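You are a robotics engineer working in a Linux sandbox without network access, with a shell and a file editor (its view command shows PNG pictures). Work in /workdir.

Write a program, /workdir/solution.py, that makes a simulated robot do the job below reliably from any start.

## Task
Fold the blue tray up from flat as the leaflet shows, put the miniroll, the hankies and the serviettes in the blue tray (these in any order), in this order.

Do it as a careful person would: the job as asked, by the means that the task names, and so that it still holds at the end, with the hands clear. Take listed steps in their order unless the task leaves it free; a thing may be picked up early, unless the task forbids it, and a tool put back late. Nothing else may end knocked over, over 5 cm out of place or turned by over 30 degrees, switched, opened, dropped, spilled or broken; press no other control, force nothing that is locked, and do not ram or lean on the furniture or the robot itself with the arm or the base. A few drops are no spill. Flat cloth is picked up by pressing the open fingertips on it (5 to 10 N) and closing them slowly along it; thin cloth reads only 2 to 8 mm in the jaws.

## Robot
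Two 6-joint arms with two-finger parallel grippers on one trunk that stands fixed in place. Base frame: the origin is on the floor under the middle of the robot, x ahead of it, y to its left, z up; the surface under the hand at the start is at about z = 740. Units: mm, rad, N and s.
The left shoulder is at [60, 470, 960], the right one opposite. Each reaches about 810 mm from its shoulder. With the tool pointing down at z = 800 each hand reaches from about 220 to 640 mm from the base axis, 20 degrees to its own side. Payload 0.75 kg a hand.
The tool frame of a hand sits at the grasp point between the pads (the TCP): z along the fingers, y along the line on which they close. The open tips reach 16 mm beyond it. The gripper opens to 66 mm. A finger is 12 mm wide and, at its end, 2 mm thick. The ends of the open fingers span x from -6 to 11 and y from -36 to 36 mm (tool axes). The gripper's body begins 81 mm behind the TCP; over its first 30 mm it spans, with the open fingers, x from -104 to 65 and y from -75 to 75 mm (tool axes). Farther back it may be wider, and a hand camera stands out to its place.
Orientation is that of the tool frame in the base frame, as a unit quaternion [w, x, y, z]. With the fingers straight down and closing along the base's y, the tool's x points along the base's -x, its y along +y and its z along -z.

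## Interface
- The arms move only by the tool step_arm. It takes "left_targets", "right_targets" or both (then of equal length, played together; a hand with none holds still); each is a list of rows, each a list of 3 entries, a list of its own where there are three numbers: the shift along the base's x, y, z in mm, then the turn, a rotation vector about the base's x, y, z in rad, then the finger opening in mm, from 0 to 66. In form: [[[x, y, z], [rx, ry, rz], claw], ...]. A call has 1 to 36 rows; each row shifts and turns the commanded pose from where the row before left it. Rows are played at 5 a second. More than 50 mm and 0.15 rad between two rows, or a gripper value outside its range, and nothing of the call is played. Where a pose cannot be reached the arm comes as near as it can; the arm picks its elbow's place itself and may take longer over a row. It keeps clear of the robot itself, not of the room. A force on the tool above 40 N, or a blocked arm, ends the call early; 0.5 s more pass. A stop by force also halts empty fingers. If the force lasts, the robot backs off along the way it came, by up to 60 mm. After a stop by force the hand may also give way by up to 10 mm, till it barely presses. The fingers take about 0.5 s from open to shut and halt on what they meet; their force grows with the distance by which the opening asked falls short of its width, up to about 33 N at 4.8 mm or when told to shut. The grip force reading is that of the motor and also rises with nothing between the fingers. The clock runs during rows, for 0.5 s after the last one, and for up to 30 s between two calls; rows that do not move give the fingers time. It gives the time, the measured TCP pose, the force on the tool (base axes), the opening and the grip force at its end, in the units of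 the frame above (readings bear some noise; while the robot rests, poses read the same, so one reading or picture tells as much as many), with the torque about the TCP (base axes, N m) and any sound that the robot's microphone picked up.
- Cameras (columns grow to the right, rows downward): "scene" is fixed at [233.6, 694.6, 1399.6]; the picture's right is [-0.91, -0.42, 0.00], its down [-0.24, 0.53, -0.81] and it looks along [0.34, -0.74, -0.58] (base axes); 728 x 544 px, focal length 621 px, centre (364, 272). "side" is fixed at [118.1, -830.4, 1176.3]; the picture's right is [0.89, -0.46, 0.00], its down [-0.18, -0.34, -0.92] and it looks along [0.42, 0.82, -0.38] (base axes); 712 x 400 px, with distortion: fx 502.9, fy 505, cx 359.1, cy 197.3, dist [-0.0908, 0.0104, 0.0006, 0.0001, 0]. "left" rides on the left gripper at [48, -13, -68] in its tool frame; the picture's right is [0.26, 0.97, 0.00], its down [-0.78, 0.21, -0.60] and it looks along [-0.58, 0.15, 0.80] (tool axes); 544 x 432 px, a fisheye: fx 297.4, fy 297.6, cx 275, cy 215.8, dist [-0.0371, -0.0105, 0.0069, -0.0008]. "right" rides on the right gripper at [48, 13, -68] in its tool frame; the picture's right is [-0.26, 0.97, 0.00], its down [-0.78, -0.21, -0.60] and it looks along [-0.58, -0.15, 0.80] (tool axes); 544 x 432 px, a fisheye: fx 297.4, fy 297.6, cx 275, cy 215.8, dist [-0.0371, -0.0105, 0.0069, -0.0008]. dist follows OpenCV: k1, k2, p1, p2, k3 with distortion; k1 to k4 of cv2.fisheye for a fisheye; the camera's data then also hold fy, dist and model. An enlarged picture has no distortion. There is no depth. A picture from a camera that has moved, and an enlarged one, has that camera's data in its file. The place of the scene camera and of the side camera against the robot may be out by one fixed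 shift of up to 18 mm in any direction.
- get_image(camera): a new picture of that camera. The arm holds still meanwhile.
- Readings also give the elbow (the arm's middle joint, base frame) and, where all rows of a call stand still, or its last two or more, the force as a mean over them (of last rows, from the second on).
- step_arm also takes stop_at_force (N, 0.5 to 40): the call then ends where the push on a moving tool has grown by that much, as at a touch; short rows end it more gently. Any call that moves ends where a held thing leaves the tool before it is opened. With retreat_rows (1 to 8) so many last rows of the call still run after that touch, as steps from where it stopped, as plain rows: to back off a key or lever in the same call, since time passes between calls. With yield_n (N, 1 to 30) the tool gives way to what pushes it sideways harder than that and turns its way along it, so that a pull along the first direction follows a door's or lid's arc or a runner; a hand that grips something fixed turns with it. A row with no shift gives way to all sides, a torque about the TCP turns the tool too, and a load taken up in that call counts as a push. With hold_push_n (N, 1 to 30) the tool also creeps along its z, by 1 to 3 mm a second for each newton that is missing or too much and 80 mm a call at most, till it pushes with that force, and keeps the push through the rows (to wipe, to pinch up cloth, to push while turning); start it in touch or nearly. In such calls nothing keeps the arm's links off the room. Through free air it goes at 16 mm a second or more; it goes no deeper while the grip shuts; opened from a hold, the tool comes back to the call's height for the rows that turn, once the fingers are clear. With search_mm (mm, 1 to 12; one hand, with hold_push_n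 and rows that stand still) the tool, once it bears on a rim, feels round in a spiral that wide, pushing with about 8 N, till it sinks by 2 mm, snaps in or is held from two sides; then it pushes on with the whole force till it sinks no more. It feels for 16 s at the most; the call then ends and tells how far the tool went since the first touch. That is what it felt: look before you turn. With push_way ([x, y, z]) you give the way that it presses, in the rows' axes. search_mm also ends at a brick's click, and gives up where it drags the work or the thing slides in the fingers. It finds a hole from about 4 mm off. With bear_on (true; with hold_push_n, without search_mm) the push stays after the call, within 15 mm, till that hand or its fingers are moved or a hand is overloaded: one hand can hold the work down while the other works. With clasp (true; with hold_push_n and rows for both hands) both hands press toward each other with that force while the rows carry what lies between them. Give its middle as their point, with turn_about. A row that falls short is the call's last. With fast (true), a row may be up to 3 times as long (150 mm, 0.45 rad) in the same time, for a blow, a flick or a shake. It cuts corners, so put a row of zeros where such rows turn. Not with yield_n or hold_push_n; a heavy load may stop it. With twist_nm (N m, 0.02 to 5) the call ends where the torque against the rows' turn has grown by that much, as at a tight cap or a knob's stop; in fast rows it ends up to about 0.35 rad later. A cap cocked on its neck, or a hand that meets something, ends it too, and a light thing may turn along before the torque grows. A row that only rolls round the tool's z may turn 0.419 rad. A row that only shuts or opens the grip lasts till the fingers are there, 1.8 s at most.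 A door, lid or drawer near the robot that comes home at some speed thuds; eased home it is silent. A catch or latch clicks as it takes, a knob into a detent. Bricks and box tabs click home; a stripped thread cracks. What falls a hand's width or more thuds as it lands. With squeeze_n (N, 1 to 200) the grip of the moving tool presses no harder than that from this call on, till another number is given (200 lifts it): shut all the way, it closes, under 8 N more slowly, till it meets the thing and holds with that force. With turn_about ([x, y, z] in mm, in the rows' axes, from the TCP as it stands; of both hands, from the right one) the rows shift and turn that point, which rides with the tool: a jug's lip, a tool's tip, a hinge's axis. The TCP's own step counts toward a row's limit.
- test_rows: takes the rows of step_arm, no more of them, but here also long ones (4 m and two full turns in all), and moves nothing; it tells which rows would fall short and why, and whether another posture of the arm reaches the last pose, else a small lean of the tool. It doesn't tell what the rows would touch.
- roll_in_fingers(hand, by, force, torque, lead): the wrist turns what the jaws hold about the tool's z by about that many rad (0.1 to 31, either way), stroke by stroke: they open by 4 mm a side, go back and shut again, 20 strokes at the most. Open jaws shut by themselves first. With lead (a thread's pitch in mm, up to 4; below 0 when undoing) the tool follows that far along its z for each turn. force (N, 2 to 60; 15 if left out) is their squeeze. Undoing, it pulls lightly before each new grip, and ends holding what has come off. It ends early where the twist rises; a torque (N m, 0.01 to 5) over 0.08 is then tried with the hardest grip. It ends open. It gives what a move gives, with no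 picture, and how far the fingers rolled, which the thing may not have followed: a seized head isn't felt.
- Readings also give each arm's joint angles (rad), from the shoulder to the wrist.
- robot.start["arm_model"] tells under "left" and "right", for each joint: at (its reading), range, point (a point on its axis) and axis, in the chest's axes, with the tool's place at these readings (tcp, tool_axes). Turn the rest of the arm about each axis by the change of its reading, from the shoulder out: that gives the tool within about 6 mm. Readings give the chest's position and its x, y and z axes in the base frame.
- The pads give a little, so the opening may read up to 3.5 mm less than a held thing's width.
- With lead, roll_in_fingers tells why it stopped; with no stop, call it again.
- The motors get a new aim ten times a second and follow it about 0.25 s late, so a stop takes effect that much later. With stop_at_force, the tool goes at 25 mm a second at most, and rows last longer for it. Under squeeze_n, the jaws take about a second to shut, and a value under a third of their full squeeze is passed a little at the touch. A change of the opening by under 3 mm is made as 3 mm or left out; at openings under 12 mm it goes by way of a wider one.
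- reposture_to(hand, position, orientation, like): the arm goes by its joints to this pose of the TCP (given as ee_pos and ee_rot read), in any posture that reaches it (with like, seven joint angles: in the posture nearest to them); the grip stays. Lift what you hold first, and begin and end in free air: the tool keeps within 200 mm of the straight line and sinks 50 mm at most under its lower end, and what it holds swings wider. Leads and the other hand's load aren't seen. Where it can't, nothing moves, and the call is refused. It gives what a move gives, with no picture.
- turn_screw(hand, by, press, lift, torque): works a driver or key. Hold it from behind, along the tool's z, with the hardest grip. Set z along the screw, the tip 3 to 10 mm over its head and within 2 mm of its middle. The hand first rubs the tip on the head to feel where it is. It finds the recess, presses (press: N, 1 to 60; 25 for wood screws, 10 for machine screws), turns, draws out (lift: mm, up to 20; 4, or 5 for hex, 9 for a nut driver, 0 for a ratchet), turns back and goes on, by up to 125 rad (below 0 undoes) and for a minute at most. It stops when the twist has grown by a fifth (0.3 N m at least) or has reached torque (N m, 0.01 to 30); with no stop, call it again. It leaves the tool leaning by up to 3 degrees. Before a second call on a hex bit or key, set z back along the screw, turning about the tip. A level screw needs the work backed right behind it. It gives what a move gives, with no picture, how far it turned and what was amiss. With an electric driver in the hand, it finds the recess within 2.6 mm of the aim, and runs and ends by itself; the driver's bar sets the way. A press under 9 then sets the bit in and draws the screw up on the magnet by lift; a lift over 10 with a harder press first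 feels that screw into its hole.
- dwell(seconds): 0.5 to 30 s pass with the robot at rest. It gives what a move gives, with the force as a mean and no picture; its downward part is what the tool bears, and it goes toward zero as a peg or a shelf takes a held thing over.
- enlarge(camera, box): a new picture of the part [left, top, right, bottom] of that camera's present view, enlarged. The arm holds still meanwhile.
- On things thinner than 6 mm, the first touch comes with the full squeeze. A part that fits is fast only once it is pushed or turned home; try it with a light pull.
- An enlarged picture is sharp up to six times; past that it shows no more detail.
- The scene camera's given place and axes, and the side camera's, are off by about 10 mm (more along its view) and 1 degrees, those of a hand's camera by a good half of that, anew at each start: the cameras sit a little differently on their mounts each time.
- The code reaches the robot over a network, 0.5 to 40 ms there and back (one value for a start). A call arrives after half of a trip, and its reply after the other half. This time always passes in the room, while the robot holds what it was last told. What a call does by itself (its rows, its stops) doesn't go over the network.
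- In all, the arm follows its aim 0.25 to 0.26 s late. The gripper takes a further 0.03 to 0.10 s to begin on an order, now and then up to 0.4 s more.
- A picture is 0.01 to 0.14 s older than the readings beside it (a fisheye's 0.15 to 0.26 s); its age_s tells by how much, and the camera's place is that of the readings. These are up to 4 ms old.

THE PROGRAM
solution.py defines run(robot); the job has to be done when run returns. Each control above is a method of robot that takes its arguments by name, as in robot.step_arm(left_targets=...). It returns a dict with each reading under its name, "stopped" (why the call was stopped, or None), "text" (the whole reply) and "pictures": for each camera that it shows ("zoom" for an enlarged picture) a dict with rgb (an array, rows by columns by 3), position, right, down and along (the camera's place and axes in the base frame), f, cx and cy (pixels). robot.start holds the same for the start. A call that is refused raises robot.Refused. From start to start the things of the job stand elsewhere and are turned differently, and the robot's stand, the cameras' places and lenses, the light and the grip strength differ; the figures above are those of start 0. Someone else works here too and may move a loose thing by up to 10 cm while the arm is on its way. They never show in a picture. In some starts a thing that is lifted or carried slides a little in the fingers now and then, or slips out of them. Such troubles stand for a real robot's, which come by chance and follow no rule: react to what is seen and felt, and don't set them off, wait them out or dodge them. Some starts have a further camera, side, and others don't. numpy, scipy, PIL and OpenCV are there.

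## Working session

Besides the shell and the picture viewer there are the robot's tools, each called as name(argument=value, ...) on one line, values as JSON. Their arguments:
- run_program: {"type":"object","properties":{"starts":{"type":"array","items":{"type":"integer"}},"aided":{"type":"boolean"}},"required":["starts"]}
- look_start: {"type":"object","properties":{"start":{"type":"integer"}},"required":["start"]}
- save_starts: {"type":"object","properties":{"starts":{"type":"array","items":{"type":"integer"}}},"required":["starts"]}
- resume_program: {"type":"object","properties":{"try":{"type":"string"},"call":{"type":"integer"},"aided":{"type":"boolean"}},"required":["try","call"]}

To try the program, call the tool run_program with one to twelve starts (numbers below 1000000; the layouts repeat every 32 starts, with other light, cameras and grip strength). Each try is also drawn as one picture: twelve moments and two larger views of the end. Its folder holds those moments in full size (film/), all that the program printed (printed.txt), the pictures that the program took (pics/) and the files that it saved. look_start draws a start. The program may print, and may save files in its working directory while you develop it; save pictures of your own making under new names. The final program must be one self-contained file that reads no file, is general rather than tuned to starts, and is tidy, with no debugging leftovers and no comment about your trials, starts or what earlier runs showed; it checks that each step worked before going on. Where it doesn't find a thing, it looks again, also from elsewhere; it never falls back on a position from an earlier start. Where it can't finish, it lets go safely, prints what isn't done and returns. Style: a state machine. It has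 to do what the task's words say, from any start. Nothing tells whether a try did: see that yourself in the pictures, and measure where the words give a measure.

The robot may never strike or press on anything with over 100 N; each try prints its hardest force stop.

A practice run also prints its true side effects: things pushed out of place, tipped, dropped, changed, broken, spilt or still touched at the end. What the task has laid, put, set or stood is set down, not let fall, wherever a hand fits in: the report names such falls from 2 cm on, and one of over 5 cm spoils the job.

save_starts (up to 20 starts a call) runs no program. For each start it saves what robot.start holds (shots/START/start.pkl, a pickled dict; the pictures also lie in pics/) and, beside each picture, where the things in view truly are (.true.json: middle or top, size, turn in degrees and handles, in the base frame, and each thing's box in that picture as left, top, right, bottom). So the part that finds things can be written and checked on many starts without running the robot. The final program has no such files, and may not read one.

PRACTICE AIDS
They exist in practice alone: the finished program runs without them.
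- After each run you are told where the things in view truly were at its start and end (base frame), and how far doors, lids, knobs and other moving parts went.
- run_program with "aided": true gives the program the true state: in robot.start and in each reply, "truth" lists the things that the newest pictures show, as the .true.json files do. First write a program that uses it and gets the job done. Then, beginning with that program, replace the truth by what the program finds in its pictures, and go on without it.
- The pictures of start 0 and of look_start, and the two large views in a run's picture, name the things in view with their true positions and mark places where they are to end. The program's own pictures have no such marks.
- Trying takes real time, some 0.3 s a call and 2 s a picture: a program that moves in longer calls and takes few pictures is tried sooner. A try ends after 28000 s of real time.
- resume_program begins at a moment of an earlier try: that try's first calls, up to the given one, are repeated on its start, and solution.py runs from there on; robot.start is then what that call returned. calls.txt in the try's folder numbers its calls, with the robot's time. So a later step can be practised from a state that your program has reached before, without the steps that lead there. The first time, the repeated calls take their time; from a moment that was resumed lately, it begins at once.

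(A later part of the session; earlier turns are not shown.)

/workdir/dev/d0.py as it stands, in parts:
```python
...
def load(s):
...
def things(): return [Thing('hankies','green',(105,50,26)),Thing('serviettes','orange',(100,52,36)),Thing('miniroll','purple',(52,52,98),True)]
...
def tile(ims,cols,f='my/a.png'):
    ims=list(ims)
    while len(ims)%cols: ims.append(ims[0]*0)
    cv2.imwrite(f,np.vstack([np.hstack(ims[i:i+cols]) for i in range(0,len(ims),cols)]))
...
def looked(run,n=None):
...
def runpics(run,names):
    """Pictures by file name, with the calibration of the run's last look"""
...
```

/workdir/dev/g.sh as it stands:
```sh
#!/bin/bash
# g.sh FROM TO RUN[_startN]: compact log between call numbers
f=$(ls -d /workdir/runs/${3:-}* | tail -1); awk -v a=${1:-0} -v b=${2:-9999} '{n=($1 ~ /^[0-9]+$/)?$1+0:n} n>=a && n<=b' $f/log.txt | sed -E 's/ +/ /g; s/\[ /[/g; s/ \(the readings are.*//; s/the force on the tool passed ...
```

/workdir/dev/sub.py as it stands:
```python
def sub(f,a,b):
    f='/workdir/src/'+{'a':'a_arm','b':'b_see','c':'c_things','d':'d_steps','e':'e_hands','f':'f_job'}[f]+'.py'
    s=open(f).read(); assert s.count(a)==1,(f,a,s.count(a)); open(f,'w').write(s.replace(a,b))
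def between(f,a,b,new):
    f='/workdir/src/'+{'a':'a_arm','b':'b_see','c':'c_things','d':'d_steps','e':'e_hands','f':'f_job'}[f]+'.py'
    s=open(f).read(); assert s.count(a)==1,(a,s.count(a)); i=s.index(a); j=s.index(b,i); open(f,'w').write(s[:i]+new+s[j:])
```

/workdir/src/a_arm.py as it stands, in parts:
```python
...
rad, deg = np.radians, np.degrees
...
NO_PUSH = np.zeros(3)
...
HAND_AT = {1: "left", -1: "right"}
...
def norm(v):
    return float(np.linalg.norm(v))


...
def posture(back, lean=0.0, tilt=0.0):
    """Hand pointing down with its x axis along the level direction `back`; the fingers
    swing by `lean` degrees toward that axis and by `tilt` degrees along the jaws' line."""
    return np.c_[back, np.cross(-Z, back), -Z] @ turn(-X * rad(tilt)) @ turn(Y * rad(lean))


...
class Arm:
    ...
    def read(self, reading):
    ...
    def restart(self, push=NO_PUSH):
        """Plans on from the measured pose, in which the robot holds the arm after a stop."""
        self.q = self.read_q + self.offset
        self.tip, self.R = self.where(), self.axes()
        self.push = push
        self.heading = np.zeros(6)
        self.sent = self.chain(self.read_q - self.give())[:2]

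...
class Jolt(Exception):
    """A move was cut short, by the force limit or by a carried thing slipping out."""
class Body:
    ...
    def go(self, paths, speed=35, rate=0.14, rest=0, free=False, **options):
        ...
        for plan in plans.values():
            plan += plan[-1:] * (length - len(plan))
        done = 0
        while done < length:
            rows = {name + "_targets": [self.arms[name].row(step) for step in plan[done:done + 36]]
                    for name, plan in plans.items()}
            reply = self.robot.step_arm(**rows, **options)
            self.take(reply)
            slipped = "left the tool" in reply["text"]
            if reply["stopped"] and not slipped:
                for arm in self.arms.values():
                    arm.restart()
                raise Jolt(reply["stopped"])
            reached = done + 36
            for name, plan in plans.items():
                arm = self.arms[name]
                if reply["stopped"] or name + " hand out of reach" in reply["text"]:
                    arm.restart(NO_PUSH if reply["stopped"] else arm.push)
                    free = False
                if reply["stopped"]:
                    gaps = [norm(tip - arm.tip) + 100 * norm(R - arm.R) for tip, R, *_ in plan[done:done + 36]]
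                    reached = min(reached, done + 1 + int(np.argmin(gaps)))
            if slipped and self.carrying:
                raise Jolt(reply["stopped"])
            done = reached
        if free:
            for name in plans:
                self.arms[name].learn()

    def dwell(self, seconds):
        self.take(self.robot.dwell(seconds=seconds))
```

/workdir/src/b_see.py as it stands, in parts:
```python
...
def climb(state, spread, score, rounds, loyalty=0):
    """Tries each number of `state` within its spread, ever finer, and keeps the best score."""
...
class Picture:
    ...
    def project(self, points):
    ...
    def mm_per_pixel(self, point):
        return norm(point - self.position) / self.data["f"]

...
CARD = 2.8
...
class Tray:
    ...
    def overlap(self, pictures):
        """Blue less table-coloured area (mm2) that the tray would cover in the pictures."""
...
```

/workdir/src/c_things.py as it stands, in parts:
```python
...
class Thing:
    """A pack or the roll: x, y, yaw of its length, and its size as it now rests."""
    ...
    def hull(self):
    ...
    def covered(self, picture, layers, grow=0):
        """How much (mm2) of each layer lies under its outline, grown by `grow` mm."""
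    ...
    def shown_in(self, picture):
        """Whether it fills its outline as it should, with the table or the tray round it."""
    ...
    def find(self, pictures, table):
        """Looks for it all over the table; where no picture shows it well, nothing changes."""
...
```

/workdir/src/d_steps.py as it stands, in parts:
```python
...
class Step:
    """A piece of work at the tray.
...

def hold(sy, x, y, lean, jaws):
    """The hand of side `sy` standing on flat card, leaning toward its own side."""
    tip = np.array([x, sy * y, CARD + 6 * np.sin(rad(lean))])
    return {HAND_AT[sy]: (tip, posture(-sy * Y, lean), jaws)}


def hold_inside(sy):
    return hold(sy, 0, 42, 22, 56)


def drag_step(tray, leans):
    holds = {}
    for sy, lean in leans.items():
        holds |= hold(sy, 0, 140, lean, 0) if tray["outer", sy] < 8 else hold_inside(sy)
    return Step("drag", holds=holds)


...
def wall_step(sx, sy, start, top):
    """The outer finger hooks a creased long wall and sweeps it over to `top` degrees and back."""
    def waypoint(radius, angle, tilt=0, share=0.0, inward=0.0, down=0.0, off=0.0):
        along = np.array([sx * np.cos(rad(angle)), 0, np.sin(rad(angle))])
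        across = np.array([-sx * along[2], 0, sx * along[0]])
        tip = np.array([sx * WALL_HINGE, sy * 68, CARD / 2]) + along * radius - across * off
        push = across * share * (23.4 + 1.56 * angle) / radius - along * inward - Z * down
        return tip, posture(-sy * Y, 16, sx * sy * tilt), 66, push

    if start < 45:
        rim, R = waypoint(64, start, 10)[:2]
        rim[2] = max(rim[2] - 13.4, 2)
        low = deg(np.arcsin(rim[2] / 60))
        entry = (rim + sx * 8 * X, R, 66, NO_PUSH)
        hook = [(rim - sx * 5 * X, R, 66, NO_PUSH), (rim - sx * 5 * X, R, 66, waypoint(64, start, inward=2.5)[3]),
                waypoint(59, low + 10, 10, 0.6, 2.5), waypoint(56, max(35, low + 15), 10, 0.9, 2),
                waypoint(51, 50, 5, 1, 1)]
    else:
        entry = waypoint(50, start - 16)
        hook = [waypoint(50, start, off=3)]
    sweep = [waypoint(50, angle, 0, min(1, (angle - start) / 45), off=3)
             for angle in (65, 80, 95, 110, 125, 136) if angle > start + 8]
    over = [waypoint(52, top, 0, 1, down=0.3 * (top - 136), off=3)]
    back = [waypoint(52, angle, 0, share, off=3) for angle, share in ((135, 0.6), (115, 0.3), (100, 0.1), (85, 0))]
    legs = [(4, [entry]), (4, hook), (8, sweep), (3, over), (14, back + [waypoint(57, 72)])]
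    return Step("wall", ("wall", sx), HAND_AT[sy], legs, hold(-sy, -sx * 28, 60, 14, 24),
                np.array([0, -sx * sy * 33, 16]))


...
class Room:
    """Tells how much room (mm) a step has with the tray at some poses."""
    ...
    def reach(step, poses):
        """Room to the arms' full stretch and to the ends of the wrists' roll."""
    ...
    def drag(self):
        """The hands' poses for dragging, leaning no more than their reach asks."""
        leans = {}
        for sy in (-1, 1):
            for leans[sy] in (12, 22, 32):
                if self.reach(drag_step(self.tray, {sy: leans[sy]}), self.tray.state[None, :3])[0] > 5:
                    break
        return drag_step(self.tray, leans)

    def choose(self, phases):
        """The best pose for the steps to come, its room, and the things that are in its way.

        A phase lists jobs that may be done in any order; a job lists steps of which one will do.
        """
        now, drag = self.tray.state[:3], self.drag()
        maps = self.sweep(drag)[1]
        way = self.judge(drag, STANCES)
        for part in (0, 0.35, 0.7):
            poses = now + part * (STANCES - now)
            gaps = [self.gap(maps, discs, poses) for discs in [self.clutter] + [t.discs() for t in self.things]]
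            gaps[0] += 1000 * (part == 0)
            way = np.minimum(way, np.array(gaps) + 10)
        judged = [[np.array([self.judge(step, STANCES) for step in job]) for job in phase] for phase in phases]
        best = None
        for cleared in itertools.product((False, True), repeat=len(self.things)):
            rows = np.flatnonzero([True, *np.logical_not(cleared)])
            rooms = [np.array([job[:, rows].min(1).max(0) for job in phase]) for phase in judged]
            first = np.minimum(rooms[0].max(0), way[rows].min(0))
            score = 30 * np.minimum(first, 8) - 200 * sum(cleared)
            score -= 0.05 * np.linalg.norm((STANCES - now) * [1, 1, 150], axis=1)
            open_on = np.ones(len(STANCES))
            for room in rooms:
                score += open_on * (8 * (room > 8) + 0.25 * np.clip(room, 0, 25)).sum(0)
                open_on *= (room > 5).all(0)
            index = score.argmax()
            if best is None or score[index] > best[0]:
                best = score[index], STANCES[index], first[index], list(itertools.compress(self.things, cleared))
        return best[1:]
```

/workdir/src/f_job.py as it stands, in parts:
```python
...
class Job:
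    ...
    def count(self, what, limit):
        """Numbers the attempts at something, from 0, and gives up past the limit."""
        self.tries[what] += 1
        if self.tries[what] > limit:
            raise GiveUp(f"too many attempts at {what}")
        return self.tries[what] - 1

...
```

```bash
cd /workdir && W=210 dev/g.sh 77 102 061_start50; echo; W=230 dev/g.sh 278 333 061_start50
```

```text
77 t100 w185 STATE judge 
77 t100 w185 STATE decide 
77 t100 w185 STATE approach ('crease', ('wall', 1), 'left') 
 78 t103 rise l[-4.4 86.8 135.3] lag[-3.3 -0.4 0.3] r0.6 F[0 -1 -5] q0.2 w24.0
 79 t108 travel r[0.8 -90.5 136.8] lag[0.8 -2.5 1.8] r0.3 F[-6 -1 2] q0.2 w24.2 l[93.4 101.0 133.6] lag[-1.0 -0.4 -1.4] r0.3 F[-7 12 -1] q0.1 w66.0
 SEE tray [404.1 -43.4 17.6] err [5.1 -2.4 -0.4] fw=15/16 riw=14/11 agree [(80, 0), (45, 0), (30, 0)] | h[5 -7] | s[1 -4] | m[8 -3]
 83 t110 press r[1.2 -89.7 30.6] lag[1.2 -1.7 -0.7] r0.3 F[2 1 3] q0.2 w24.2
 84 t112 press r[-0.2 -88.1 2.2] lag[-0.2 -0.1 2.0] r0.5 F[-7 -3 25] q0.2 w24.0 p8
 85 t114 descend l[134.2 86.1 24.6] lag[-0.3 1.1 -0.4] r0.5 F[-2 1 4] q0.1 w66.0
 86 t115 descend l[132.8 88.0 5.0] lag[-1.7 3.0 -3.0] r0.9 F[-5 10 2] q0.2 w66.0
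86 t115 w206 STATE crease 
 87 t116 crease l[133.4 85.7 3.7] lag[0.4 0.7 -1.3] r0.3 F[-6 11 3] q-0.0 w66.0 fw=15 riw=14
 88 t118 crease l[102.4 84.9 4.3] lag[2.3 -0.1 3.7] r1.1 F[-11 19 33] q1.0 w64.8 p12 fw=15 riw=14
 89 t118 crease l[102.2 84.8 3.6] lag[2.1 -0.2 3.0] r1.2 F[-3 6 21] q0.6 w65.0 p12 fw=15 riw=14
 90 t119 crease l[101.8 84.8 2.9] lag[1.7 -0.2 2.3] r1.2 F[-1 0 19] q0.5 w65.0 p12 fw=15 riw=14
 91 t120 crease l[102.1 85.0 2.9] lag[2.0 -0.0 2.3] r0.9 F[3 -5 18] q-0.7 w66.0 p12 fw=15 riw=14
 92 t126 crease l[101.1 84.7 3.1] lag[1.0 -0.3 2.5] r0.6 F[0 3 18] q-0.6 w63.5 p12 fw=15 riw=14
 93 t126 crease l[68.2 84.7 4.4] lag[1.1 -0.3 2.6] r0.6 F[1 4 17] q-0.6 w63.5 p12 fw=15 riw=14
 94 t128 crease l[70.0 86.0 3.6] lag[2.9 1.0 1.8] r1.9 F[6 -2 12] q-0.4 w60.5 p12 fw=15 bw=21 riw=14
 95 t130 crease l[71.0 85.8 3.7] lag[3.8 0.8 1.9] r2.4 F[3 1 22] q-0.7 w59.5 p8 fw=15 bw=40 riw=14
 !! stopped in row 2 (right hand):  40 N
 96 t131 crease l[72.1 85.1 4.3] lag[0.0 0.0 0.0] r0.0 F[1 -4 3] q-0.0 w65.5 fw=15 bw=14 riw=14
96 t131 w234 STATE recover 
 97 t132 open_hands l[72.4 84.9 4.6] lag[0.3 -0.2 0.3] r0.3 F[3 -4 1] q0.1 w65.8 r[0.1 -87.8 3.4] lag[-0.0 0.3 0.8] r0.2 F[-3 -1 1] q0.2 w34.0
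 98 t134 rise l[94.4 91.0 134.8] lag[-3.4 1.3 -0.2] r0.5 F[1 0 -5] q0.2 w66.0 r[-1.5 -88.7 132.1] lag[-1.7 -0.8 -2.9] r0.4 F[1 0 -5] q0.2 w34.0
 99 t138 travel l[-59.4 217.0 164.4] lag[0.6 2.0 -5.6] r0.6 F[3 -7 -1] q0.2 w66.0 r[-60.5 -216.0 166.3] lag[-0.5 -1.0 -3.7] r0.2 F[8 1 -2] q0.2 w64.0
 SEE tray [404.7 -42.7 18.2] err [5.7 -3.7 0.2] fw=15/16 bw=14/13 riw=14/11 agree [(93, 0), (64, 0), (69, 0)] | h[5 -7] | s[1 -4] | m[8 -3]
102 t138 w246 STATE judge 
102 t138 w246 STATE decide 
102 t138 w246 STATE approach ('crease', ('inner', 1), 'left') 

278 t425 w749 STATE judge 
278 t425 w749 STATE judge_end 
278 t425 w749 STATE decide 
278 t425 w749 STATE approach ('end', ('inner', -1), 'right') 
 279 t428 rise r[-0.3 -45.2 130.4] lag[1.5 0.8 -4.6] r0.4 F[0 1 -5] q0.2 w55.8
 280 t431 travel l[2.0 40.9 137.9] lag[2.0 -1.1 2.9] r0.3 F[7 -8 -1] q0.2 w56.2 r[0.6 -218.3 133.9] lag[0.6 -0.4 -1.1] r0.5 F[8 4 -2] q0.1 w64.8
 SEE tray [397.2 -26.1 1.6] err [5.2 -2.1 -0.4] fw=88/89 bw=88/89 lfe=90/89 lbe=90/89 low=90/89 lwt=83/86 liw=96/94 rfe=91/89 rbe=94/90 row=0/2 riw=14/11 agree [(100, 0), (30, 0), (36, 0)] | h[5 -7] | s[1 -4] | m[8 -3]
 284 t433 press l[2.5 42.5 29.4] lag[2.5 0.5 -1.7] r0.5 F[1 -1 4] q0.2 w56.2
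 285 t435 press l[0.6 42.5 4.6] lag[0.6 0.5 4.5] r0.5 F[-2 3 25] q0.6 w56.2 p8
 286 t436 descend r[0.6 -217.9 34.1] lag[0.6 0.0 -0.7] r0.3 F[1 1 4] q0.2 w64.8
 287 t437 descend r[0.6 -217.6 18.6] lag[0.6 0.3 0.8] r0.3 F[1 0 2] q0.2 w64.8
287 t437 w771 STATE close_end 
 288 t438 close_end r[-0.2 -217.4 10.2] lag[-0.2 0.4 0.4] r0.4 F[2 0 4] q0.1 w64.8 fw=88 bw=88 lfe=90 lbe=90 low=90 lwt=83 liw=96 rfe=91 rbe=94 riw=14
 289 t442 close_end r[1.8 -178.7 63.8] lag[1.8 -3.5 -0.7] r0.6 F[0 -3 -6] q0.2 w65.0 fw=88 bw=88 lfe=90 lbe=90 low=90 lwt=83 liw=96 rfe=91 rbe=94 row=13 rwt=11 riw=33
 290 t446 close_end r[2.8 -43.5 110.5] lag[2.8 -3.2 -0.8] r0.4 F[-7 -10 1] q0.1 w65.0 fw=88 bw=88 lfe=90 lbe=90 low=90 lwt=83 liw=96 rfe=91 rbe=94 row=90 rwt=12 riw=33
 291 t450 close_end r[0.5 -148.7 62.6] lag[0.5 1.6 1.2] r0.5 F[-4 -3 2] q0.2 w64.8 fw=88 bw=88 lfe=90 lbe=90 low=90 lwt=83 liw=96 rfe=91 rbe=94 row=43 riw=17
 292 t452 close_end r[-0.9 -66.3 85.3] lag[-0.9 0.9 -2.5] r1.0 F[-9 -12 3] q0.1 w65.5 p3 fw=88 bw=88 lfe=90 lbe=90 low=90 lwt=83 liw=96 rfe=92 rbe=94 row=90 rwt=13 riw=29
 293 t454 close_end r[-0.7 -57.0 71.1] lag[-0.7 -1.4 -3.7] r0.8 F[-7 -7 5] q0.1 w65.0 p4 fw=88 bw=88 lfe=90 lbe=90 low=90 lwt=83 liw=96 rfe=92 rbe=94 row=90 rwt=55 riw=34
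 294 t456 close_end r[-1.2 -60.2 56.5] lag[-1.2 -4.6 -0.4] r1.7 F[-8 -5 10] q0.2 w64.8 p4 fw=88 bw=88 lfe=90 lbe=90 low=90 lwt=83 liw=96 rfe=92 rbe=92 row=88 rwt=92 riw=36
 295 t459 close_end r[0.8 -79.0 121.5] lag[0.8 -0.0 1.5] r0.6 F[1 0 -4] q0.2 w64.8 fw=88 bw=88 lfe=90 lbe=90 low=90 lwt=83 liw=96 rfe=91 rbe=92 row=88 rwt=47 riw=17
 296 t461 close_end r[0.4 -164.5 101.5] lag[0.4 0.6 2.4] r0.7 F[1 2 4] q0.2 w64.8 fw=88 bw=88 lfe=90 lbe=90 low=90 lwt=83 liw=96 rfe=91 rbe=92 row=39 rwt=60 riw=20
 297 t464 close_end r[0.8 -93.0 60.8] lag[0.8 -1.6 9.3] r0.2 F[-10 -9 17] q0.7 w65.8 p1 fw=89 bw=88 lfe=90 lbe=90 low=90 lwt=83 liw=96 rfe=97 rbe=97 row=75 rwt=77 riw=33
 !! stopped in row 4 (right hand):  42 N
 298 t465 close_end r[1.0 -86.9 64.0] lag[0.0 0.0 0.0] r0.0 F[1 1 3] q0.3 w44.5 fw=89 bw=88 lfe=90 lbe=90 low=90 lwt=83 liw=96 rfe=95 rbe=95 row=90 rwt=69 riw=26
298 t465 w822 STATE recover 
 299 t466 open_hands l[2.4 42.2 4.6] lag[1.6 0.7 0.0] r0.3 F[2 -2 0] q0.2 w66.0 r[1.1 -85.7 64.1] lag[0.1 1.2 0.0] r0.3 F[3 2 2] q0.2 w53.8
 300 t468 rise l[1.4 44.8 134.0] lag[-0.6 2.8 -1.0] r0.2 F[0 -1 -4] q0.2 w66.0 r[-0.0 -87.1 133.5] lag[-1.0 -0.2 -1.5] r0.2 F[1 1 -4] q0.2 w53.8
 301 t472 travel l[-59.4 215.8 166.6] lag[0.6 0.8 -3.4] r0.5 F[5 -4 -2] q0.2 w66.0 r[-62.4 -214.8 166.6] lag[-2.4 0.2 -3.4] r0.2 F[6 3 -1] q0.1 w66.0
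 SEE tray [397.8 -23.4 1.6] err [4.8 -2.4 -0.4] fw=89/90 bw=88/89 lfe=90/89 lbe=90/89 low=90/89 lwt=83/86 liw=96/94 rfe=92/89 rbe=94/90 row=49/48 rwt=47/46 riw=18/19 agree [(114, 0), (47, 0), (35, 0)] | h[5 -7] | s[1 -4] | m[8 -3]
304 t472 w834 STATE judge 
304 t472 w834 STATE judge_end 
304 t472 w834 STATE decide 
304 t472 w834 STATE approach ('end', ('inner', -1), 'right') 
 305 t477 travel l[-1.2 42.5 133.6] lag[-1.2 0.5 -1.4] r0.3 F[-6 8 0] q0.2 w57.0 r[0.7 -174.9 134.8] lag[0.7 0.5 -0.2] r0.3 F[-6 -5 -1] q0.2 w66.0
 SEE tray [397.7 -23.0 1.7] err [4.7 -2.0 -0.3] fw=89/90 bw=89/89 lfe=90/89 lbe=90/89 low=90/89 lwt=83/86 liw=96/94 rfe=92/89 rbe=94/90 row=49/48 rwt=47/46 riw=18/19 agree [(105, 0), (30, 0), (9, 0)] | h[5 -7] | s[1 -4] | m[8 -3]
 309 t479 press l[1.1 42.6 32.3] lag[1.1 0.6 1.3] r0.3 F[2 -1 2] q0.2 w57.0
 310 t481 press l[1.5 41.1 4.6] lag[1.5 -0.9 4.5] r0.6 F[-2 4 24] q0.6 w57.2 p8
 311 t482 descend r[0.2 -174.9 143.7] lag[0.2 0.4 -1.3] r0.2 F[-1 1 -5] q0.2 w66.0
 312 t483 descend r[0.6 -174.9 129.7] lag[0.6 0.4 1.7] r0.2 F[2 1 3] q0.2 w66.0
312 t483 w850 STATE close_end 
 313 t484 close_end r[0.6 -174.9 119.7] lag[0.6 0.4 -0.3] r0.3 F[1 1 3] q0.2 w66.0 fw=89 bw=89 lfe=90 lbe=90 low=90 lwt=83 liw=96 rfe=92 rbe=94 row=49 rwt=47 riw=18
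 314 t485 close_end r[-1.0 -164.9 99.0] lag[-1.0 0.1 -0.0] r0.2 F[1 1 3] q0.2 w66.0 fw=89 bw=89 lfe=90 lbe=90 low=90 lwt=83 liw=96 rfe=92 rbe=94 row=49 rwt=48 riw=19
 315 t488 close_end r[0.6 -93.3 48.8] lag[0.6 -1.9 -2.8] r0.4 F[-5 -7 3] q0.1 w66.0 p1 fw=89 bw=89 lfe=90 lbe=90 low=90 lwt=83 liw=96 rfe=92 rbe=94 row=90 rwt=83 riw=29
 316 t490 close_end r[1.1 -93.8 31.1] lag[1.1 -0.9 -1.0] r0.3 F[2 3 4] q0.1 w44.0 p1 fw=89 bw=89 lfe=90 lbe=90 low=90 lwt=83 liw=96 rfe=90 rbe=90 row=89 rwt=98 riw=40
 317 t491 close_end r[-0.3 -97.9 10.2] lag[-0.3 0.1 -1.8] r0.2 F[0 2 5] q0.2 w31.5 p1 fw=89 bw=89 lfe=90 lbe=90 low=90 lwt=83 liw=96 rfe=90 rbe=90 row=89 rwt=98 riw=62
 318 t493 close_end r[-0.5 -105.9 11.4] lag[-0.5 -1.9 -0.6] r0.4 F[6 7 0] q0.5 w8.0 fw=89 bw=89 lfe=90 lbe=90 low=90 lwt=83 liw=96 rfe=90 rbe=90 row=90 rwt=70 riw=110
 319 t494 close_end r[-0.6 -105.9 11.5] lag[-0.6 -1.9 -0.5] r0.3 F[4 4 -3] q0.1 w8.5 fw=89 bw=89 lfe=90 lbe=90 low=90 lwt=83 liw=96 rfe=90 rbe=90 row=90 rwt=70 riw=110
 320 t495 close_end r[-0.6 -106.0 11.5] lag[-0.6 -2.0 -0.5] r0.3 F[4 5 -2] q0.1 w9.0 fw=89 bw=89 lfe=90 lbe=90 low=90 lwt=83 liw=96 rfe=90 rbe=90 row=90 rwt=70 riw=110
 !! heard: click, click
 321 t496 close_end r[-0.9 -106.0 4.6] lag[-0.9 -2.0 -3.4] r0.4 F[-1 1 9] q0.2 w9.2 p4 fw=89 bw=89 lfe=90 lbe=90 low=90 lwt=83 liw=96 rfe=90 rbe=90 row=90 rwt=82 riw=99
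 322 t497 close_end r[-1.5 -106.2 2.6] lag[-1.5 -2.2 -5.4] r0.5 F[-3 -3 0] q0.2 w9.2 fw=89 bw=89 lfe=90 lbe=90 low=90 lwt=83 liw=96 rfe=90 rbe=90 row=90 rwt=82 riw=99
 323 t498 close_end r[-1.9 -106.2 2.6] lag[-1.9 -2.2 -5.4] r0.5 F[1 0 1] q0.2 w16.2 fw=89 bw=89 lfe=90 lbe=90 low=90 lwt=83 liw=96 rfe=90 rbe=90 row=90 rwt=82 riw=98
 324 t500 close_end r[-1.9 -106.7 21.3] lag[-1.9 -2.7 -2.7] r0.6 F[2 1 -4] q0.2 w16.2 fw=89 bw=89 lfe=90 lbe=90 low=90 lwt=83 liw=96 rfe=90 rbe=90 row=90 rwt=82 riw=98
 325 t501 close_end r[-2.3 -106.4 21.6] lag[-2.3 -2.4 -2.4] r0.6 F[3 3 -1] q0.1 w8.2 fw=89 bw=89 lfe=90 lbe=90 low=90 lwt=83 liw=96 rfe=90 rbe=90 row=90 rwt=82 riw=99
 326 t504 close_end r[1.0 -106.4 4.1] lag[1.0 -2.4 -0.9] r0.2 F[-2 -2 14] q0.2 w9.0 p4 fw=89 bw=89 lfe=90 lbe=90 low=90 lwt=83 liw=96 rfe=90 rbe=90 row=90 rwt=84 riw=96
 327 t505 close_end r[0.3 -106.5 1.9] lag[0.3 -2.5 -3.1] r0.3 F[1 2 4] q0.1 w9.2 fw=89 bw=89 lfe=90 lbe=90 low=90 lwt=83 liw=96 rfe=90 rbe=90 row=90 rwt=84 riw=96
 328 t506 close_end r[0.4 -106.8 2.0] lag[0.4 -2.8 -3.0] r0.3 F[0 0 1] q0.1 w16.0 fw=89 bw=89 lfe=90 lbe=90 low=90 lwt=83 liw=96 rfe=90 rbe=90 row=90 rwt=84 riw=96
 329 t508 close_end r[2.1 -107.4 2.0] lag[2.1 -3.4 -3.0] r0.2 F[3 3 0] q0.2 w36.2 fw=89 bw=89 lfe=90 lbe=90 low=90 lwt=83 liw=96 rfe=90 rbe=90 row=90 rwt=84 riw=96
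329 t508 w893 STATE check 
 330 t509 rise r[1.7 -105.1 136.1] lag[1.7 -1.1 1.1] r0.3 F[1 0 -4] q0.2 w36.2
 SEE tray [398.6 -24.5 1.8] err [5.6 -2.5 -0.2] fw=89/90 bw=89/89 lfe=90/89 lbe=90/89 low=90/89 lwt=83/86 liw=96/94 rfe=90/89 rbe=90/90 row=90/87 rwt=84/48 riw=96/49 agree [(76, 0), (0, 0), (18, 0)] | h[5 -7] | s[1 -4] | m[8 -3]
333 t509 w899 STATE judge 
333 t509 w899 STATE judge_end 
333 t509 w899 STATE decide 
333 t509 w899 STATE fetch serviettes
```

```bash
cd /workdir && cat > dev/t17.py <<'EOF'
exec(open('dev/d0.py').read())
def H(sy,y,lean,tilt,x=0):
    return Step('drag',holds={HAND_AT[sy]:(np.array([x,sy*y,CARD+6*np.sin(rad(lean))]),posture(-sy*Y,lean,-sy*tilt),0)})
opts=[(140,12,0),(140,22,0),(140,32,0),(140,12,15),(140,22,15),(140,12,30),(140,22,30),(90,12,0),(90,22,15),(90,12,30)]
print(opts)
for s in range(32):
    st,edge,cl,ts=pickle.load(open(f'my/lay{s}.pkl','rb'))
    o='%2d (%d %d %3d)'%(s,*st[:2],deg(st[2]))
    for sy in (-1,1):
        m=[Room.reach(H(sy,*k),st[None,:3])[0] for k in opts]
        o+=' | '+' '.join('%4d'%v for v in m) if m[0]<15 else ' | ok'
    if o.count('ok')<2: print(o)
EOF
python3 dev/t17.py
```

```text
[(140, 12, 0), (140, 22, 0), (140, 32, 0), (140, 12, 15), (140, 22, 15), (140, 12, 30), (140, 22, 30), (90, 12, 0), (90, 22, 15), (90, 12, 30)]
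 3 (440 -101  24) | ok |    2   14   56  -10    0   23   48    0  -10    9
10 (424 -53  25) | ok |    5   22  105   -2   17   38   70    1    2   23
15 (446 -57  33) | ok |  -12   -6   35    8   30   39   66  -13   14   25
18 (486 -103 -15) | ok |  -36  -22  -12   12   24   57   67  -58    3   31
19 (419 27  45) |  -30  -36  -44   23   13   72   59  -24   22   79 |    0   25  224   47   85   70   99   -4   64   57
30 (345 -130  23) | ok |  -15  -11   11    9   29   37   63  -16   14   23
```

```bash
cd /workdir && cat > /tmp/p.py <<'EOF'
exec(open('dev/sub.py').read())
sub('d','''def hold(sy, x, y, lean, jaws):
    """The hand of side `sy` standing on flat card, leaning toward its own side."""
    tip = np.array([x, sy * y, CARD + 6 * np.sin(rad(lean))])
    return {HAND_AT[sy]: (tip, posture(-sy * Y, lean), jaws)}
''','''def hold(sy, x, y, jaws, lean, tilt=0):
    """The hand of side `sy` standing on flat card, leaning to its own side and tilting to the robot."""
    tip = np.array([x, sy * y, CARD + 6 * np.sin(rad(lean))])
    return {HAND_AT[sy]: (tip, posture(-sy * Y, lean, -sy * tilt), jaws)}
''')
sub('d','hold(sy, 0, 42, 22, 56)','hold(sy, 0, 42, 56, 22)')
sub('d','''def drag_step(tray, leans):
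    holds = {}
    for sy, lean in leans.items():
        holds |= hold(sy, 0, 140, lean, 0) if''','''def drag_step(tray, slants):
    holds = {}
    for sy, slant in slants.items():
        holds |= hold(sy, 0, 140, 0, *slant) if''')
sub('d','hold(-sy, -sx * 28, 60, 14, 24)','hold(-sy, -sx * 28, 60, 24, 14)')
between('d','''        leans = {}
''','''    def choose(''','''        slants = {}
        for sy in (-1, 1):
            for slants[sy] in ((12, 0), (22, 0), (12, 15), (22, 15), (22, 30)):
                if self.reach(drag_step(self.tray, {sy: slants[sy]}), self.tray.state[None, :3])[0] > 15:
                    break
        return drag_step(self.tray, slants)

''')
between('a','''            reached = done + 36
''','''        if free:''','''            if slipped and self.carrying:
                for arm in self.arms.values():
                    arm.restart()
                raise Jolt(reply["stopped"])
            reached = done + 36
            if reply["stopped"] or "out of reach" in reply["text"]:
                free = False
                for name, plan in plans.items():
                    arm = self.arms[name]
                    arm.restart(NO_PUSH if reply["stopped"] else arm.push)
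                    gaps = [norm(tip - arm.tip) + 100 * norm(R - arm.R) for tip, R, *_ in plan[done:done + 36]]
                    reached = min(reached, done + 1 + int(np.argmin(gaps)))
            done = reached
''')
sub('a','''            slipped = "left the tool" in reply["text"]
            if reply["stopped"] and not slipped:
                for arm in self.arms.values():
                    arm.restart()
                raise Jolt(reply["stopped"])
            if slipped and self.carrying:
''','''            if reply["stopped"] and (self.carrying or "left the tool" not in reply["text"]):
''')
EOF
python3 /tmp/p.py; sed -n '/def go/,/def dwell/p' src/a_arm.py; grep -n "hold(" src/*.py; grep -h "left the tool" runs/0*/log.txt | cut -c1-300 | sort | uniq -c | head
```

```text
    def go(self, paths, speed=35, rate=0.14, rest=0, free=False, **options):
        """Follows the waypoints of each hand in `paths`, `speed` mm and `rate` rad a row."""
        plans = {name: self.arms[name].plan(path, speed, rate) for name, path in paths.items()}
        length = max(map(len, plans.values())) + rest
        for plan in plans.values():
            plan += plan[-1:] * (length - len(plan))
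        done = 0
        while done < length:
            rows = {name + "_targets": [self.arms[name].row(step) for step in plan[done:done + 36]]
                    for name, plan in plans.items()}
            reply = self.robot.step_arm(**rows, **options)
            self.take(reply)
            if reply["stopped"] and (self.carrying or "left the tool" not in reply["text"]):
                for arm in self.arms.values():
                    arm.restart()
                raise Jolt(reply["stopped"])
            reached = done + 36
            if reply["stopped"] or "out of reach" in reply["text"]:
                free = False
                for name, plan in plans.items():
                    arm = self.arms[name]
                    arm.restart(NO_PUSH if reply["stopped"] else arm.push)
                    gaps = [norm(tip - arm.tip) + 100 * norm(R - arm.R) for tip, R, *_ in plan[done:done + 36]]
                    reached = min(reached, done + 1 + int(np.argmin(gaps)))
            done = reached
        if free:
            for name in plans:
                self.arms[name].learn()

    def dwell(self, seconds):
src/d_steps.py:21:def hold(sy, x, y, jaws, lean, tilt=0):
src/d_steps.py:28:    return hold(sy, 0, 42, 56, 22)
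src/d_steps.py:34:        holds |= hold(sy, 0, 140, 0, *slant) if tray["outer", sy] < 8 else hold_inside(sy)
src/d_steps.py:51:    step = Step("crease", hinge, HAND_AT[sy], [(2, path)], hold(-sy, 0, 88, 24, 24), outer, [edge + 10 * outward])
src/d_steps.py:81:    return Step("wall", ("wall", sx), HAND_AT[sy], legs, hold(-sy, -sx * 28, 60, 24, 14),
      3      !! stopped in row 4 (left hand): the held thing left the tool; the commanded pose is now the measured one
```

```bash
cd /workdir && W=200 dev/g.sh 355 402 061_start50 | grep -v "^ *[0-9]* t[0-9]* \(rise\|open\)" | head -50; ls runs/061_start50/pics | grep png | tail -42 | tr '\n' ' '
```

```text
355 t536 w936 STATE decide 
355 t536 w936 STATE fetch hankies
 356 t541 travel r[223.6 -303.2 132.4] lag[-1.4 -1.1 -2.6] r0.5 F[-14 -3 -1] q0.1 w66.0 l[-60.5 216.8 168.6] lag[-0.5 1.8 -1.4] r0.3 F[3 -2 -2] q0.2 w66.0
 359 t543 fetch r[225.9 -302.3 133.8] lag[1.0 -0.2 -1.2] r0.4 F[-14 -3 -1] q0.2 w42.0
 360 t544 take r[234.2 -280.9 76.9] lag[2.3 2.8 0.9] r0.2 F[-8 -2 1] q0.2 w42.0
 361 t546 take r[239.4 -279.4 30.7] lag[0.2 -1.3 -1.3] r0.2 F[-13 -4 3] q0.2 w42.0
 362 t548 take r[241.6 -278.8 31.2] lag[2.3 -0.7 -0.8] r0.2 F[-3 0 2] q0.2 w0.0
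 SEE tray [397.5 -28.6 2.6] err [5.5 -2.6 -0.4] fw=89/91 bw=89/89 lfe=90/89 lbe=90/89 low=90/88 lwt=83/86 liw=96/94 rfe=90/89 rbe=90/89 row=90/87 rwt=84/86 riw=96/94 agree [(125, 0), (58, 0), (30, 0)]
362 t548 w948 STATE recover 
 365 t554 travel l[-60.6 215.5 170.4] lag[-0.6 0.5 0.4] r0.3 F[0 0 -2] q0.1 w66.0 r[-60.1 -216.4 168.9] lag[-0.1 -1.4 -1.1] r0.1 F[8 3 -1] q0.1 w66.0
 SEE tray [397.4 -28.5 2.6] err [5.4 -2.5 -0.4] fw=89/91 bw=89/89 lfe=90/89 lbe=90/89 low=90/88 lwt=83/86 liw=96/94 rfe=90/89 rbe=90/89 row=90/86 rwt=84/85 riw=96/94 agree [(125, 0), (56, 0), (57, 0)]
368 t554 w958 STATE decide 
368 t554 w958 STATE fetch hankies
 369 t557 travel r[226.7 -303.3 135.2] lag[-0.9 -2.4 0.2] r0.3 F[-14 -3 -2] q0.1 w66.0 l[-60.2 215.2 170.7] lag[-0.2 0.2 0.7] r0.4 F[2 -1 0] q0.2 w66.0
 372 t559 fetch r[227.3 -303.2 134.6] lag[-0.3 -2.4 -0.4] r0.3 F[-14 -4 -1] q0.2 w42.0
 373 t560 take r[232.2 -281.8 77.4] lag[1.2 2.0 1.4] r0.3 F[2 1 3] q0.1 w42.0
 374 t562 take r[240.5 -277.8 32.0] lag[2.2 0.2 -0.0] r0.1 F[-13 -4 2] q0.1 w42.0
 375 t565 take r[240.9 -276.9 32.2] lag[2.6 1.1 0.2] r0.3 F[-14 -3 2] q0.0 w0.0
 SEE tray [397.4 -28.5 2.6] err [5.4 -2.5 -0.4] fw=89/91 bw=89/89 lfe=90/89 lbe=90/89 low=90/88 lwt=83/86 liw=96/94 rfe=90/89 rbe=90/89 row=90/86 rwt=84/85 riw=96/94 agree [(125, 0), (56, 0), (57, 0)]
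375 t565 w973 STATE recover 
 378 t570 travel l[-60.3 214.9 171.5] lag[-0.3 -0.1 1.5] r0.4 F[1 0 -2] q0.1 w66.0 r[-60.8 -213.6 172.3] lag[-0.8 1.4 2.3] r0.2 F[8 2 -1] q0.2 w66.0
 SEE tray [397.4 -28.4 2.5] err [5.4 -2.4 -0.5] fw=89/91 bw=89/88 lfe=90/89 lbe=90/89 low=90/88 lwt=83/86 liw=96/94 rfe=90/89 rbe=90/89 row=90/86 rwt=84/85 riw=96/94 agree [(125, 0), (56, 0), (88, 0)]
381 t570 w983 STATE decide 
381 t570 w983 STATE fetch hankies
 382 t574 travel r[229.7 -300.2 136.5] lag[2.4 0.8 1.5] r0.4 F[-15 -3 -2] q0.2 w66.0 l[-59.8 214.2 172.2] lag[0.2 -0.8 2.2] r0.6 F[1 -1 -1] q0.2 w66.0
 385 t575 fetch r[229.8 -300.7 135.7] lag[2.5 0.3 0.7] r0.1 F[4 0 2] q0.2 w66.0
 386 t576 take r[231.2 -294.9 53.8] lag[-1.3 -2.2 1.8] r0.2 F[2 1 2] q0.2 w66.0
 387 t578 take r[240.3 -287.4 5.5] lag[0.5 -0.6 -2.5] r0.5 F[-14 -3 2] q0.2 w66.0
 388 t580 take r[242.1 -286.5 5.4] lag[2.4 0.3 -2.6] r0.3 F[-6 -1 3] q0.2 w48.5
 SEE tray [397.4 -28.4 2.5] err [5.4 -2.4 -0.5] fw=89/91 bw=89/88 lfe=90/89 lbe=90/89 low=90/88 lwt=83/86 liw=96/94 rfe=90/89 rbe=90/89 row=90/86 rwt=84/85 riw=96/94 agree [(125, 0), (56, 0), (88, 0)]
388 t580 w996 STATE set_in_tray 
 389 t581 set_in_tray r[241.5 -286.3 52.8] lag[1.8 0.5 -0.2] r0.7 F[12 2 -4] q0.1 w48.5
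 390 t584 set_in_tray r[135.9 -157.8 50.6] lag[0.9 2.7 -2.4] r0.9 F[9 6 -4] q0.1 w48.5
 SEE tray [397.3 -28.5 2.5] err [5.3 -2.5 -0.5] fw=89/91 bw=89/88 lfe=90/89 lbe=90/89 low=90/87 lwt=83/86 liw=96/94 rfe=90/89 rbe=90/89 row=90/86 rwt=84/85 riw=96/94 agree [(125, 0), (60, 0), (0, 0)] 
 394 t588 set_in_tray r[-1.2 22.3 88.6] lag[-1.0 2.7 -4.2] r0.8 F[-6 -11 -1] q0.2 w48.5
 395 t590 set_in_tray r[0.2 20.3 13.9] lag[0.5 0.8 -0.9] r0.5 F[2 2 2] q0.2 w48.5
 396 t592 set_in_tray r[1.5 2.2 8.8] lag[1.7 -0.8 -0.0] r0.3 F[1 3 3] q0.2 w48.5
 397 t593 let_go r[1.3 1.1 7.6] lag[1.5 -1.9 -1.2] r0.3 F[0 -1 2] q0.2 w56.5
397 t593 w1018 STATE check_packed 
 399 t596 travel r[-25.4 -27.9 159.3] lag[-0.4 -2.9 -0.7] r0.1 F[6 8 -1] q0.2 w65.8
 SEE tray [396.8 -32.5 2.5] err [4.8 -2.5 -0.5] fw=89/91 bw=89/88 lfe=90/89 lbe=90/89 low=90/88 lwt=83/86 liw=96/94 rfe=90/89 rbe=90/89 row=90/86 rwt=84/85 riw=96/94 agree [(126, 0), (58, 0), (29, 0)]
402 t596 w1026 STATE decide 
402 t596 w1026 STATE fetch miniroll
338_left.png 339_right.png 363_scene.png 364_left.png 365_right.png 368_right.png 369_scene.png 376_scene.png 377_left.png 378_right.png 385_scene.png 386_left.png 387_right.png 389_right.png 390_scene.png 398_scene.png 399_left.png 400_right.png 402_right.png 403_scene.png 411_scene.png 412_left.png 413_right.png 415_right.png 416_scene.png 423_scene.png 424_left.png 425_right.png 432_scene.png 433_left.png 434_right.png 436_left.png 437_scene.png 444_scene.png 445_left.png 446_right.png 453_scene.png 454_left.png 455_right.png 457_scene.png 458_left.png 459_right.png 
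```

```bash
cd /workdir && cat > dev/t18.py <<'EOF'
exec(open('dev/d0.py').read())
run=sys.argv[1]; idx=int(sys.argv[2]); ims=[]
L=looked(sorted(glob.glob(f'runs/{run}*/look_*.pkl'))[1]); 
for names in sys.argv[3:]:
    P=runpics(run,names.split(',')); th=things()[idx]; T=L.T[th.name]
    home=np.r_[T['centre'][:2],rad(T['yaw'])]
    for size in th.rests:
        best=None
        for yaw in rad([0,60,120]):
            th.size=size; th.state=home+[0,0,yaw]
            climb(th.state,np.array([50,50,rad(40)]),lambda:th.overlap(P),3)
            s=th.overlap(P)
            if best is None or s>best[0]: best=s,th.state.copy()
        th.state=best[1]; 
        print(names,size,'%.0f'%best[0],(best[1]-home)*[1,1,57.3],[th.covered(p,(p.paint[th.colour],p.label,p.wood,p.blue,np.ones(p.shape,bool))).round() for p in P])
        if size==th.rests[0]: flat=th.hull()
        if size==th.rests[1]: edge=th.hull()
    for p in P:
        c=p.project(flat).mean(0); r=int(85/p.mm_per_pixel(flat.mean(0))); k=200/r
        M=np.array([[k,0,200-k*c[0]],[0,k,200-k*c[1]]])
        m=p.data['rgb']//3; m[p.wood]=(110,80,30); m[p.label]=(200,200,200); m[p.paint[th.colour]]=(0,255,0)
        col=[]
        for im in (p.data['rgb'],m):
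            im=cv2.warpAffine(im,M,(400,400))
            for h,cl in ((flat,(255,255,0)),(edge,(255,0,0))): cv2.polylines(im,[cv2.convexHull((p.project(h)@M[:,:2].T+M[:,2]).astype(np.int32))],True,cl,1)
            col.append(im)
        ims.append(np.vstack(col)[...,::-1])
tile(ims,4)
EOF
python3 dev/t18.py 061_start50 0 389_right,390_scene 415_right,416_scene
```

```text
389_right,390_scene (105, 50, 26) 6446 [ 3.3 -7.1  0.4] [array([ 1197.0,  3783.0,   191.0,   431.0,  6150.0]), array([ 2613.0,  2532.0,   157.0,     0.0,  6117.0])]
389_right,390_scene (105, 26, 50) 4069 [-2.1  0.0  0.0] [array([  732.0,  2350.0,   523.0,   294.0,  4166.0]), array([ 2199.0,  2474.0,   632.0,     0.0,  5868.0])]
389_right,390_scene (50, 26, 105) -467 [-4.6  0.0 10.7] [array([  292.0,  2911.0,  1271.0,   389.0,  5395.0]), array([  904.0,  1776.0,  2581.0,     0.0,  5692.0])]
415_right,416_scene (105, 50, 26) 6461 [ 3.3 -7.1  0.4] [array([ 1154.0,  3807.0,   182.0,   448.0,  6174.0]), array([ 2633.0,  2519.0,   127.0,     0.0,  6117.0])]
415_right,416_scene (105, 26, 50) 4064 [-2.1  0.0  0.0] [array([  710.0,  2353.0,   530.0,   310.0,  4187.0]), array([ 2215.0,  2464.0,   616.0,     0.0,  5868.0])]
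415_right,416_scene (50, 26, 105) -542 [-4.6  2.5 10.7] [array([  279.0,  2786.0,  1376.0,   347.0,  5281.0]), array([  954.0,  1763.0,  2535.0,     0.0,  5698.0])]
```

View /workdir/my/a.png

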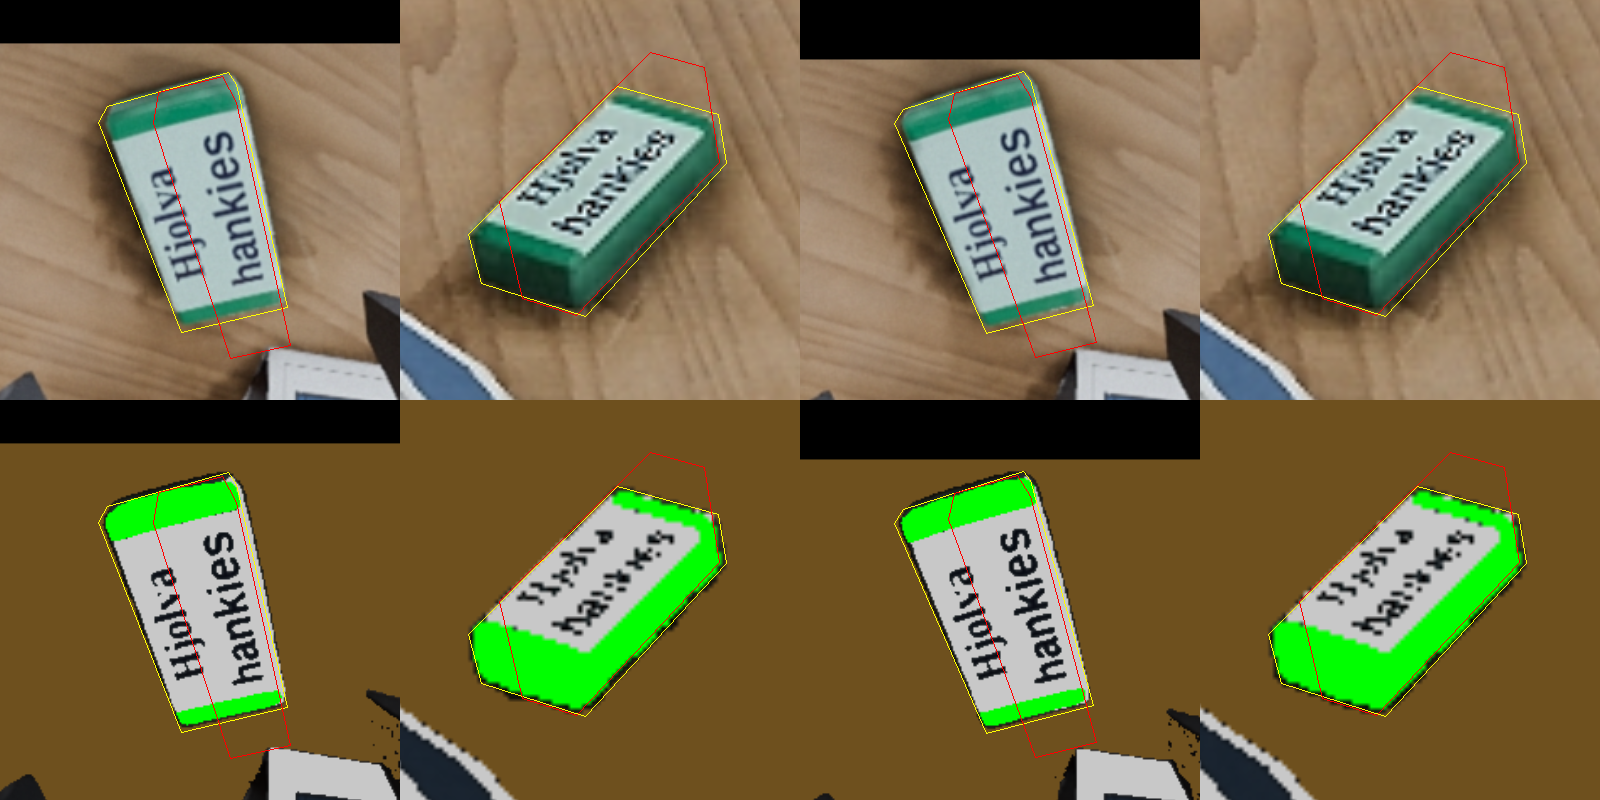

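```bash
cd /workdir && cat > dev/t19.py <<'EOF'
exec(open('dev/d0.py').read())
import base64
run=sys.argv[1]; idx=int(sys.argv[2])
d=glob.glob(f'runs/{run}*')[0]; ck=pickle.loads(base64.b64decode(open(sorted(glob.glob(d+'/ck_*.txt'))[1]).read()))[2]; table=ck['table']
L=looked(sorted(glob.glob(f'runs/{run}*/look_*.pkl'))[1])
fit0=Thing.fit
def fit(self,pictures,spread):
    h=self.state.copy(); fit0(self,pictures,spread); print('   from',h,len(pictures),'->',self.state*[1,1,57.3],self.size,'%.0f'%self.overlap(pictures),[self.shown_in(p) for p in pictures])
Thing.fit=fit
for names in sys.argv[3:]:
    P=runpics(run,names.split(',')); th=things()[idx]; T=L.T[th.name]
    print(names,T['centre'],T['yaw']); print(th.find(P,table),th.state*[1,1,57.3],th.size)
EOF
python3 dev/t19.py 061_start50 0 389_right,390_scene 402_right,403_scene 415_right,416_scene
```

```text
389_right,390_scene [649.0, -297.0, 753.0] -138.0
   from [ 680.0 -264.0    0.0] 2 -> [ 647.5 -296.8   40.0] (105, 26, 50) 4133 [np.True_, np.True_]
   from [ 600.0 -344.0    0.0] 2 -> [ 646.4 -297.4   41.1] (105, 26, 50) 4119 [np.True_, np.True_]
True [ 647.5 -296.8   40.0] (105, 26, 50)
402_right,403_scene [649.0, -297.0, 753.0] -138.0
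   from [ 680.0 -264.0    0.0] 2 -> [ 647.6 -297.0   40.0] (105, 26, 50) 4107 [np.True_, np.True_]
   from [ 600.0 -344.0    0.0] 2 -> [ 650.7 -304.3   41.6] (105, 50, 26) 6528 [np.True_, np.True_]
True [ 650.7 -304.3   41.6] (105, 50, 26)
415_right,416_scene [649.0, -297.0, 753.0] -138.0
   from [ 680.0 -264.0    0.0] 2 -> [ 647.6 -297.0   40.0] (105, 26, 50) 4127 [np.True_, np.True_]
   from [ 600.0 -344.0    0.0] 2 -> [ 648.1 -305.7   41.3] (105, 50, 26) 6109 [np.True_, np.True_]
True [ 648.1 -305.7   41.3] (105, 50, 26)
```

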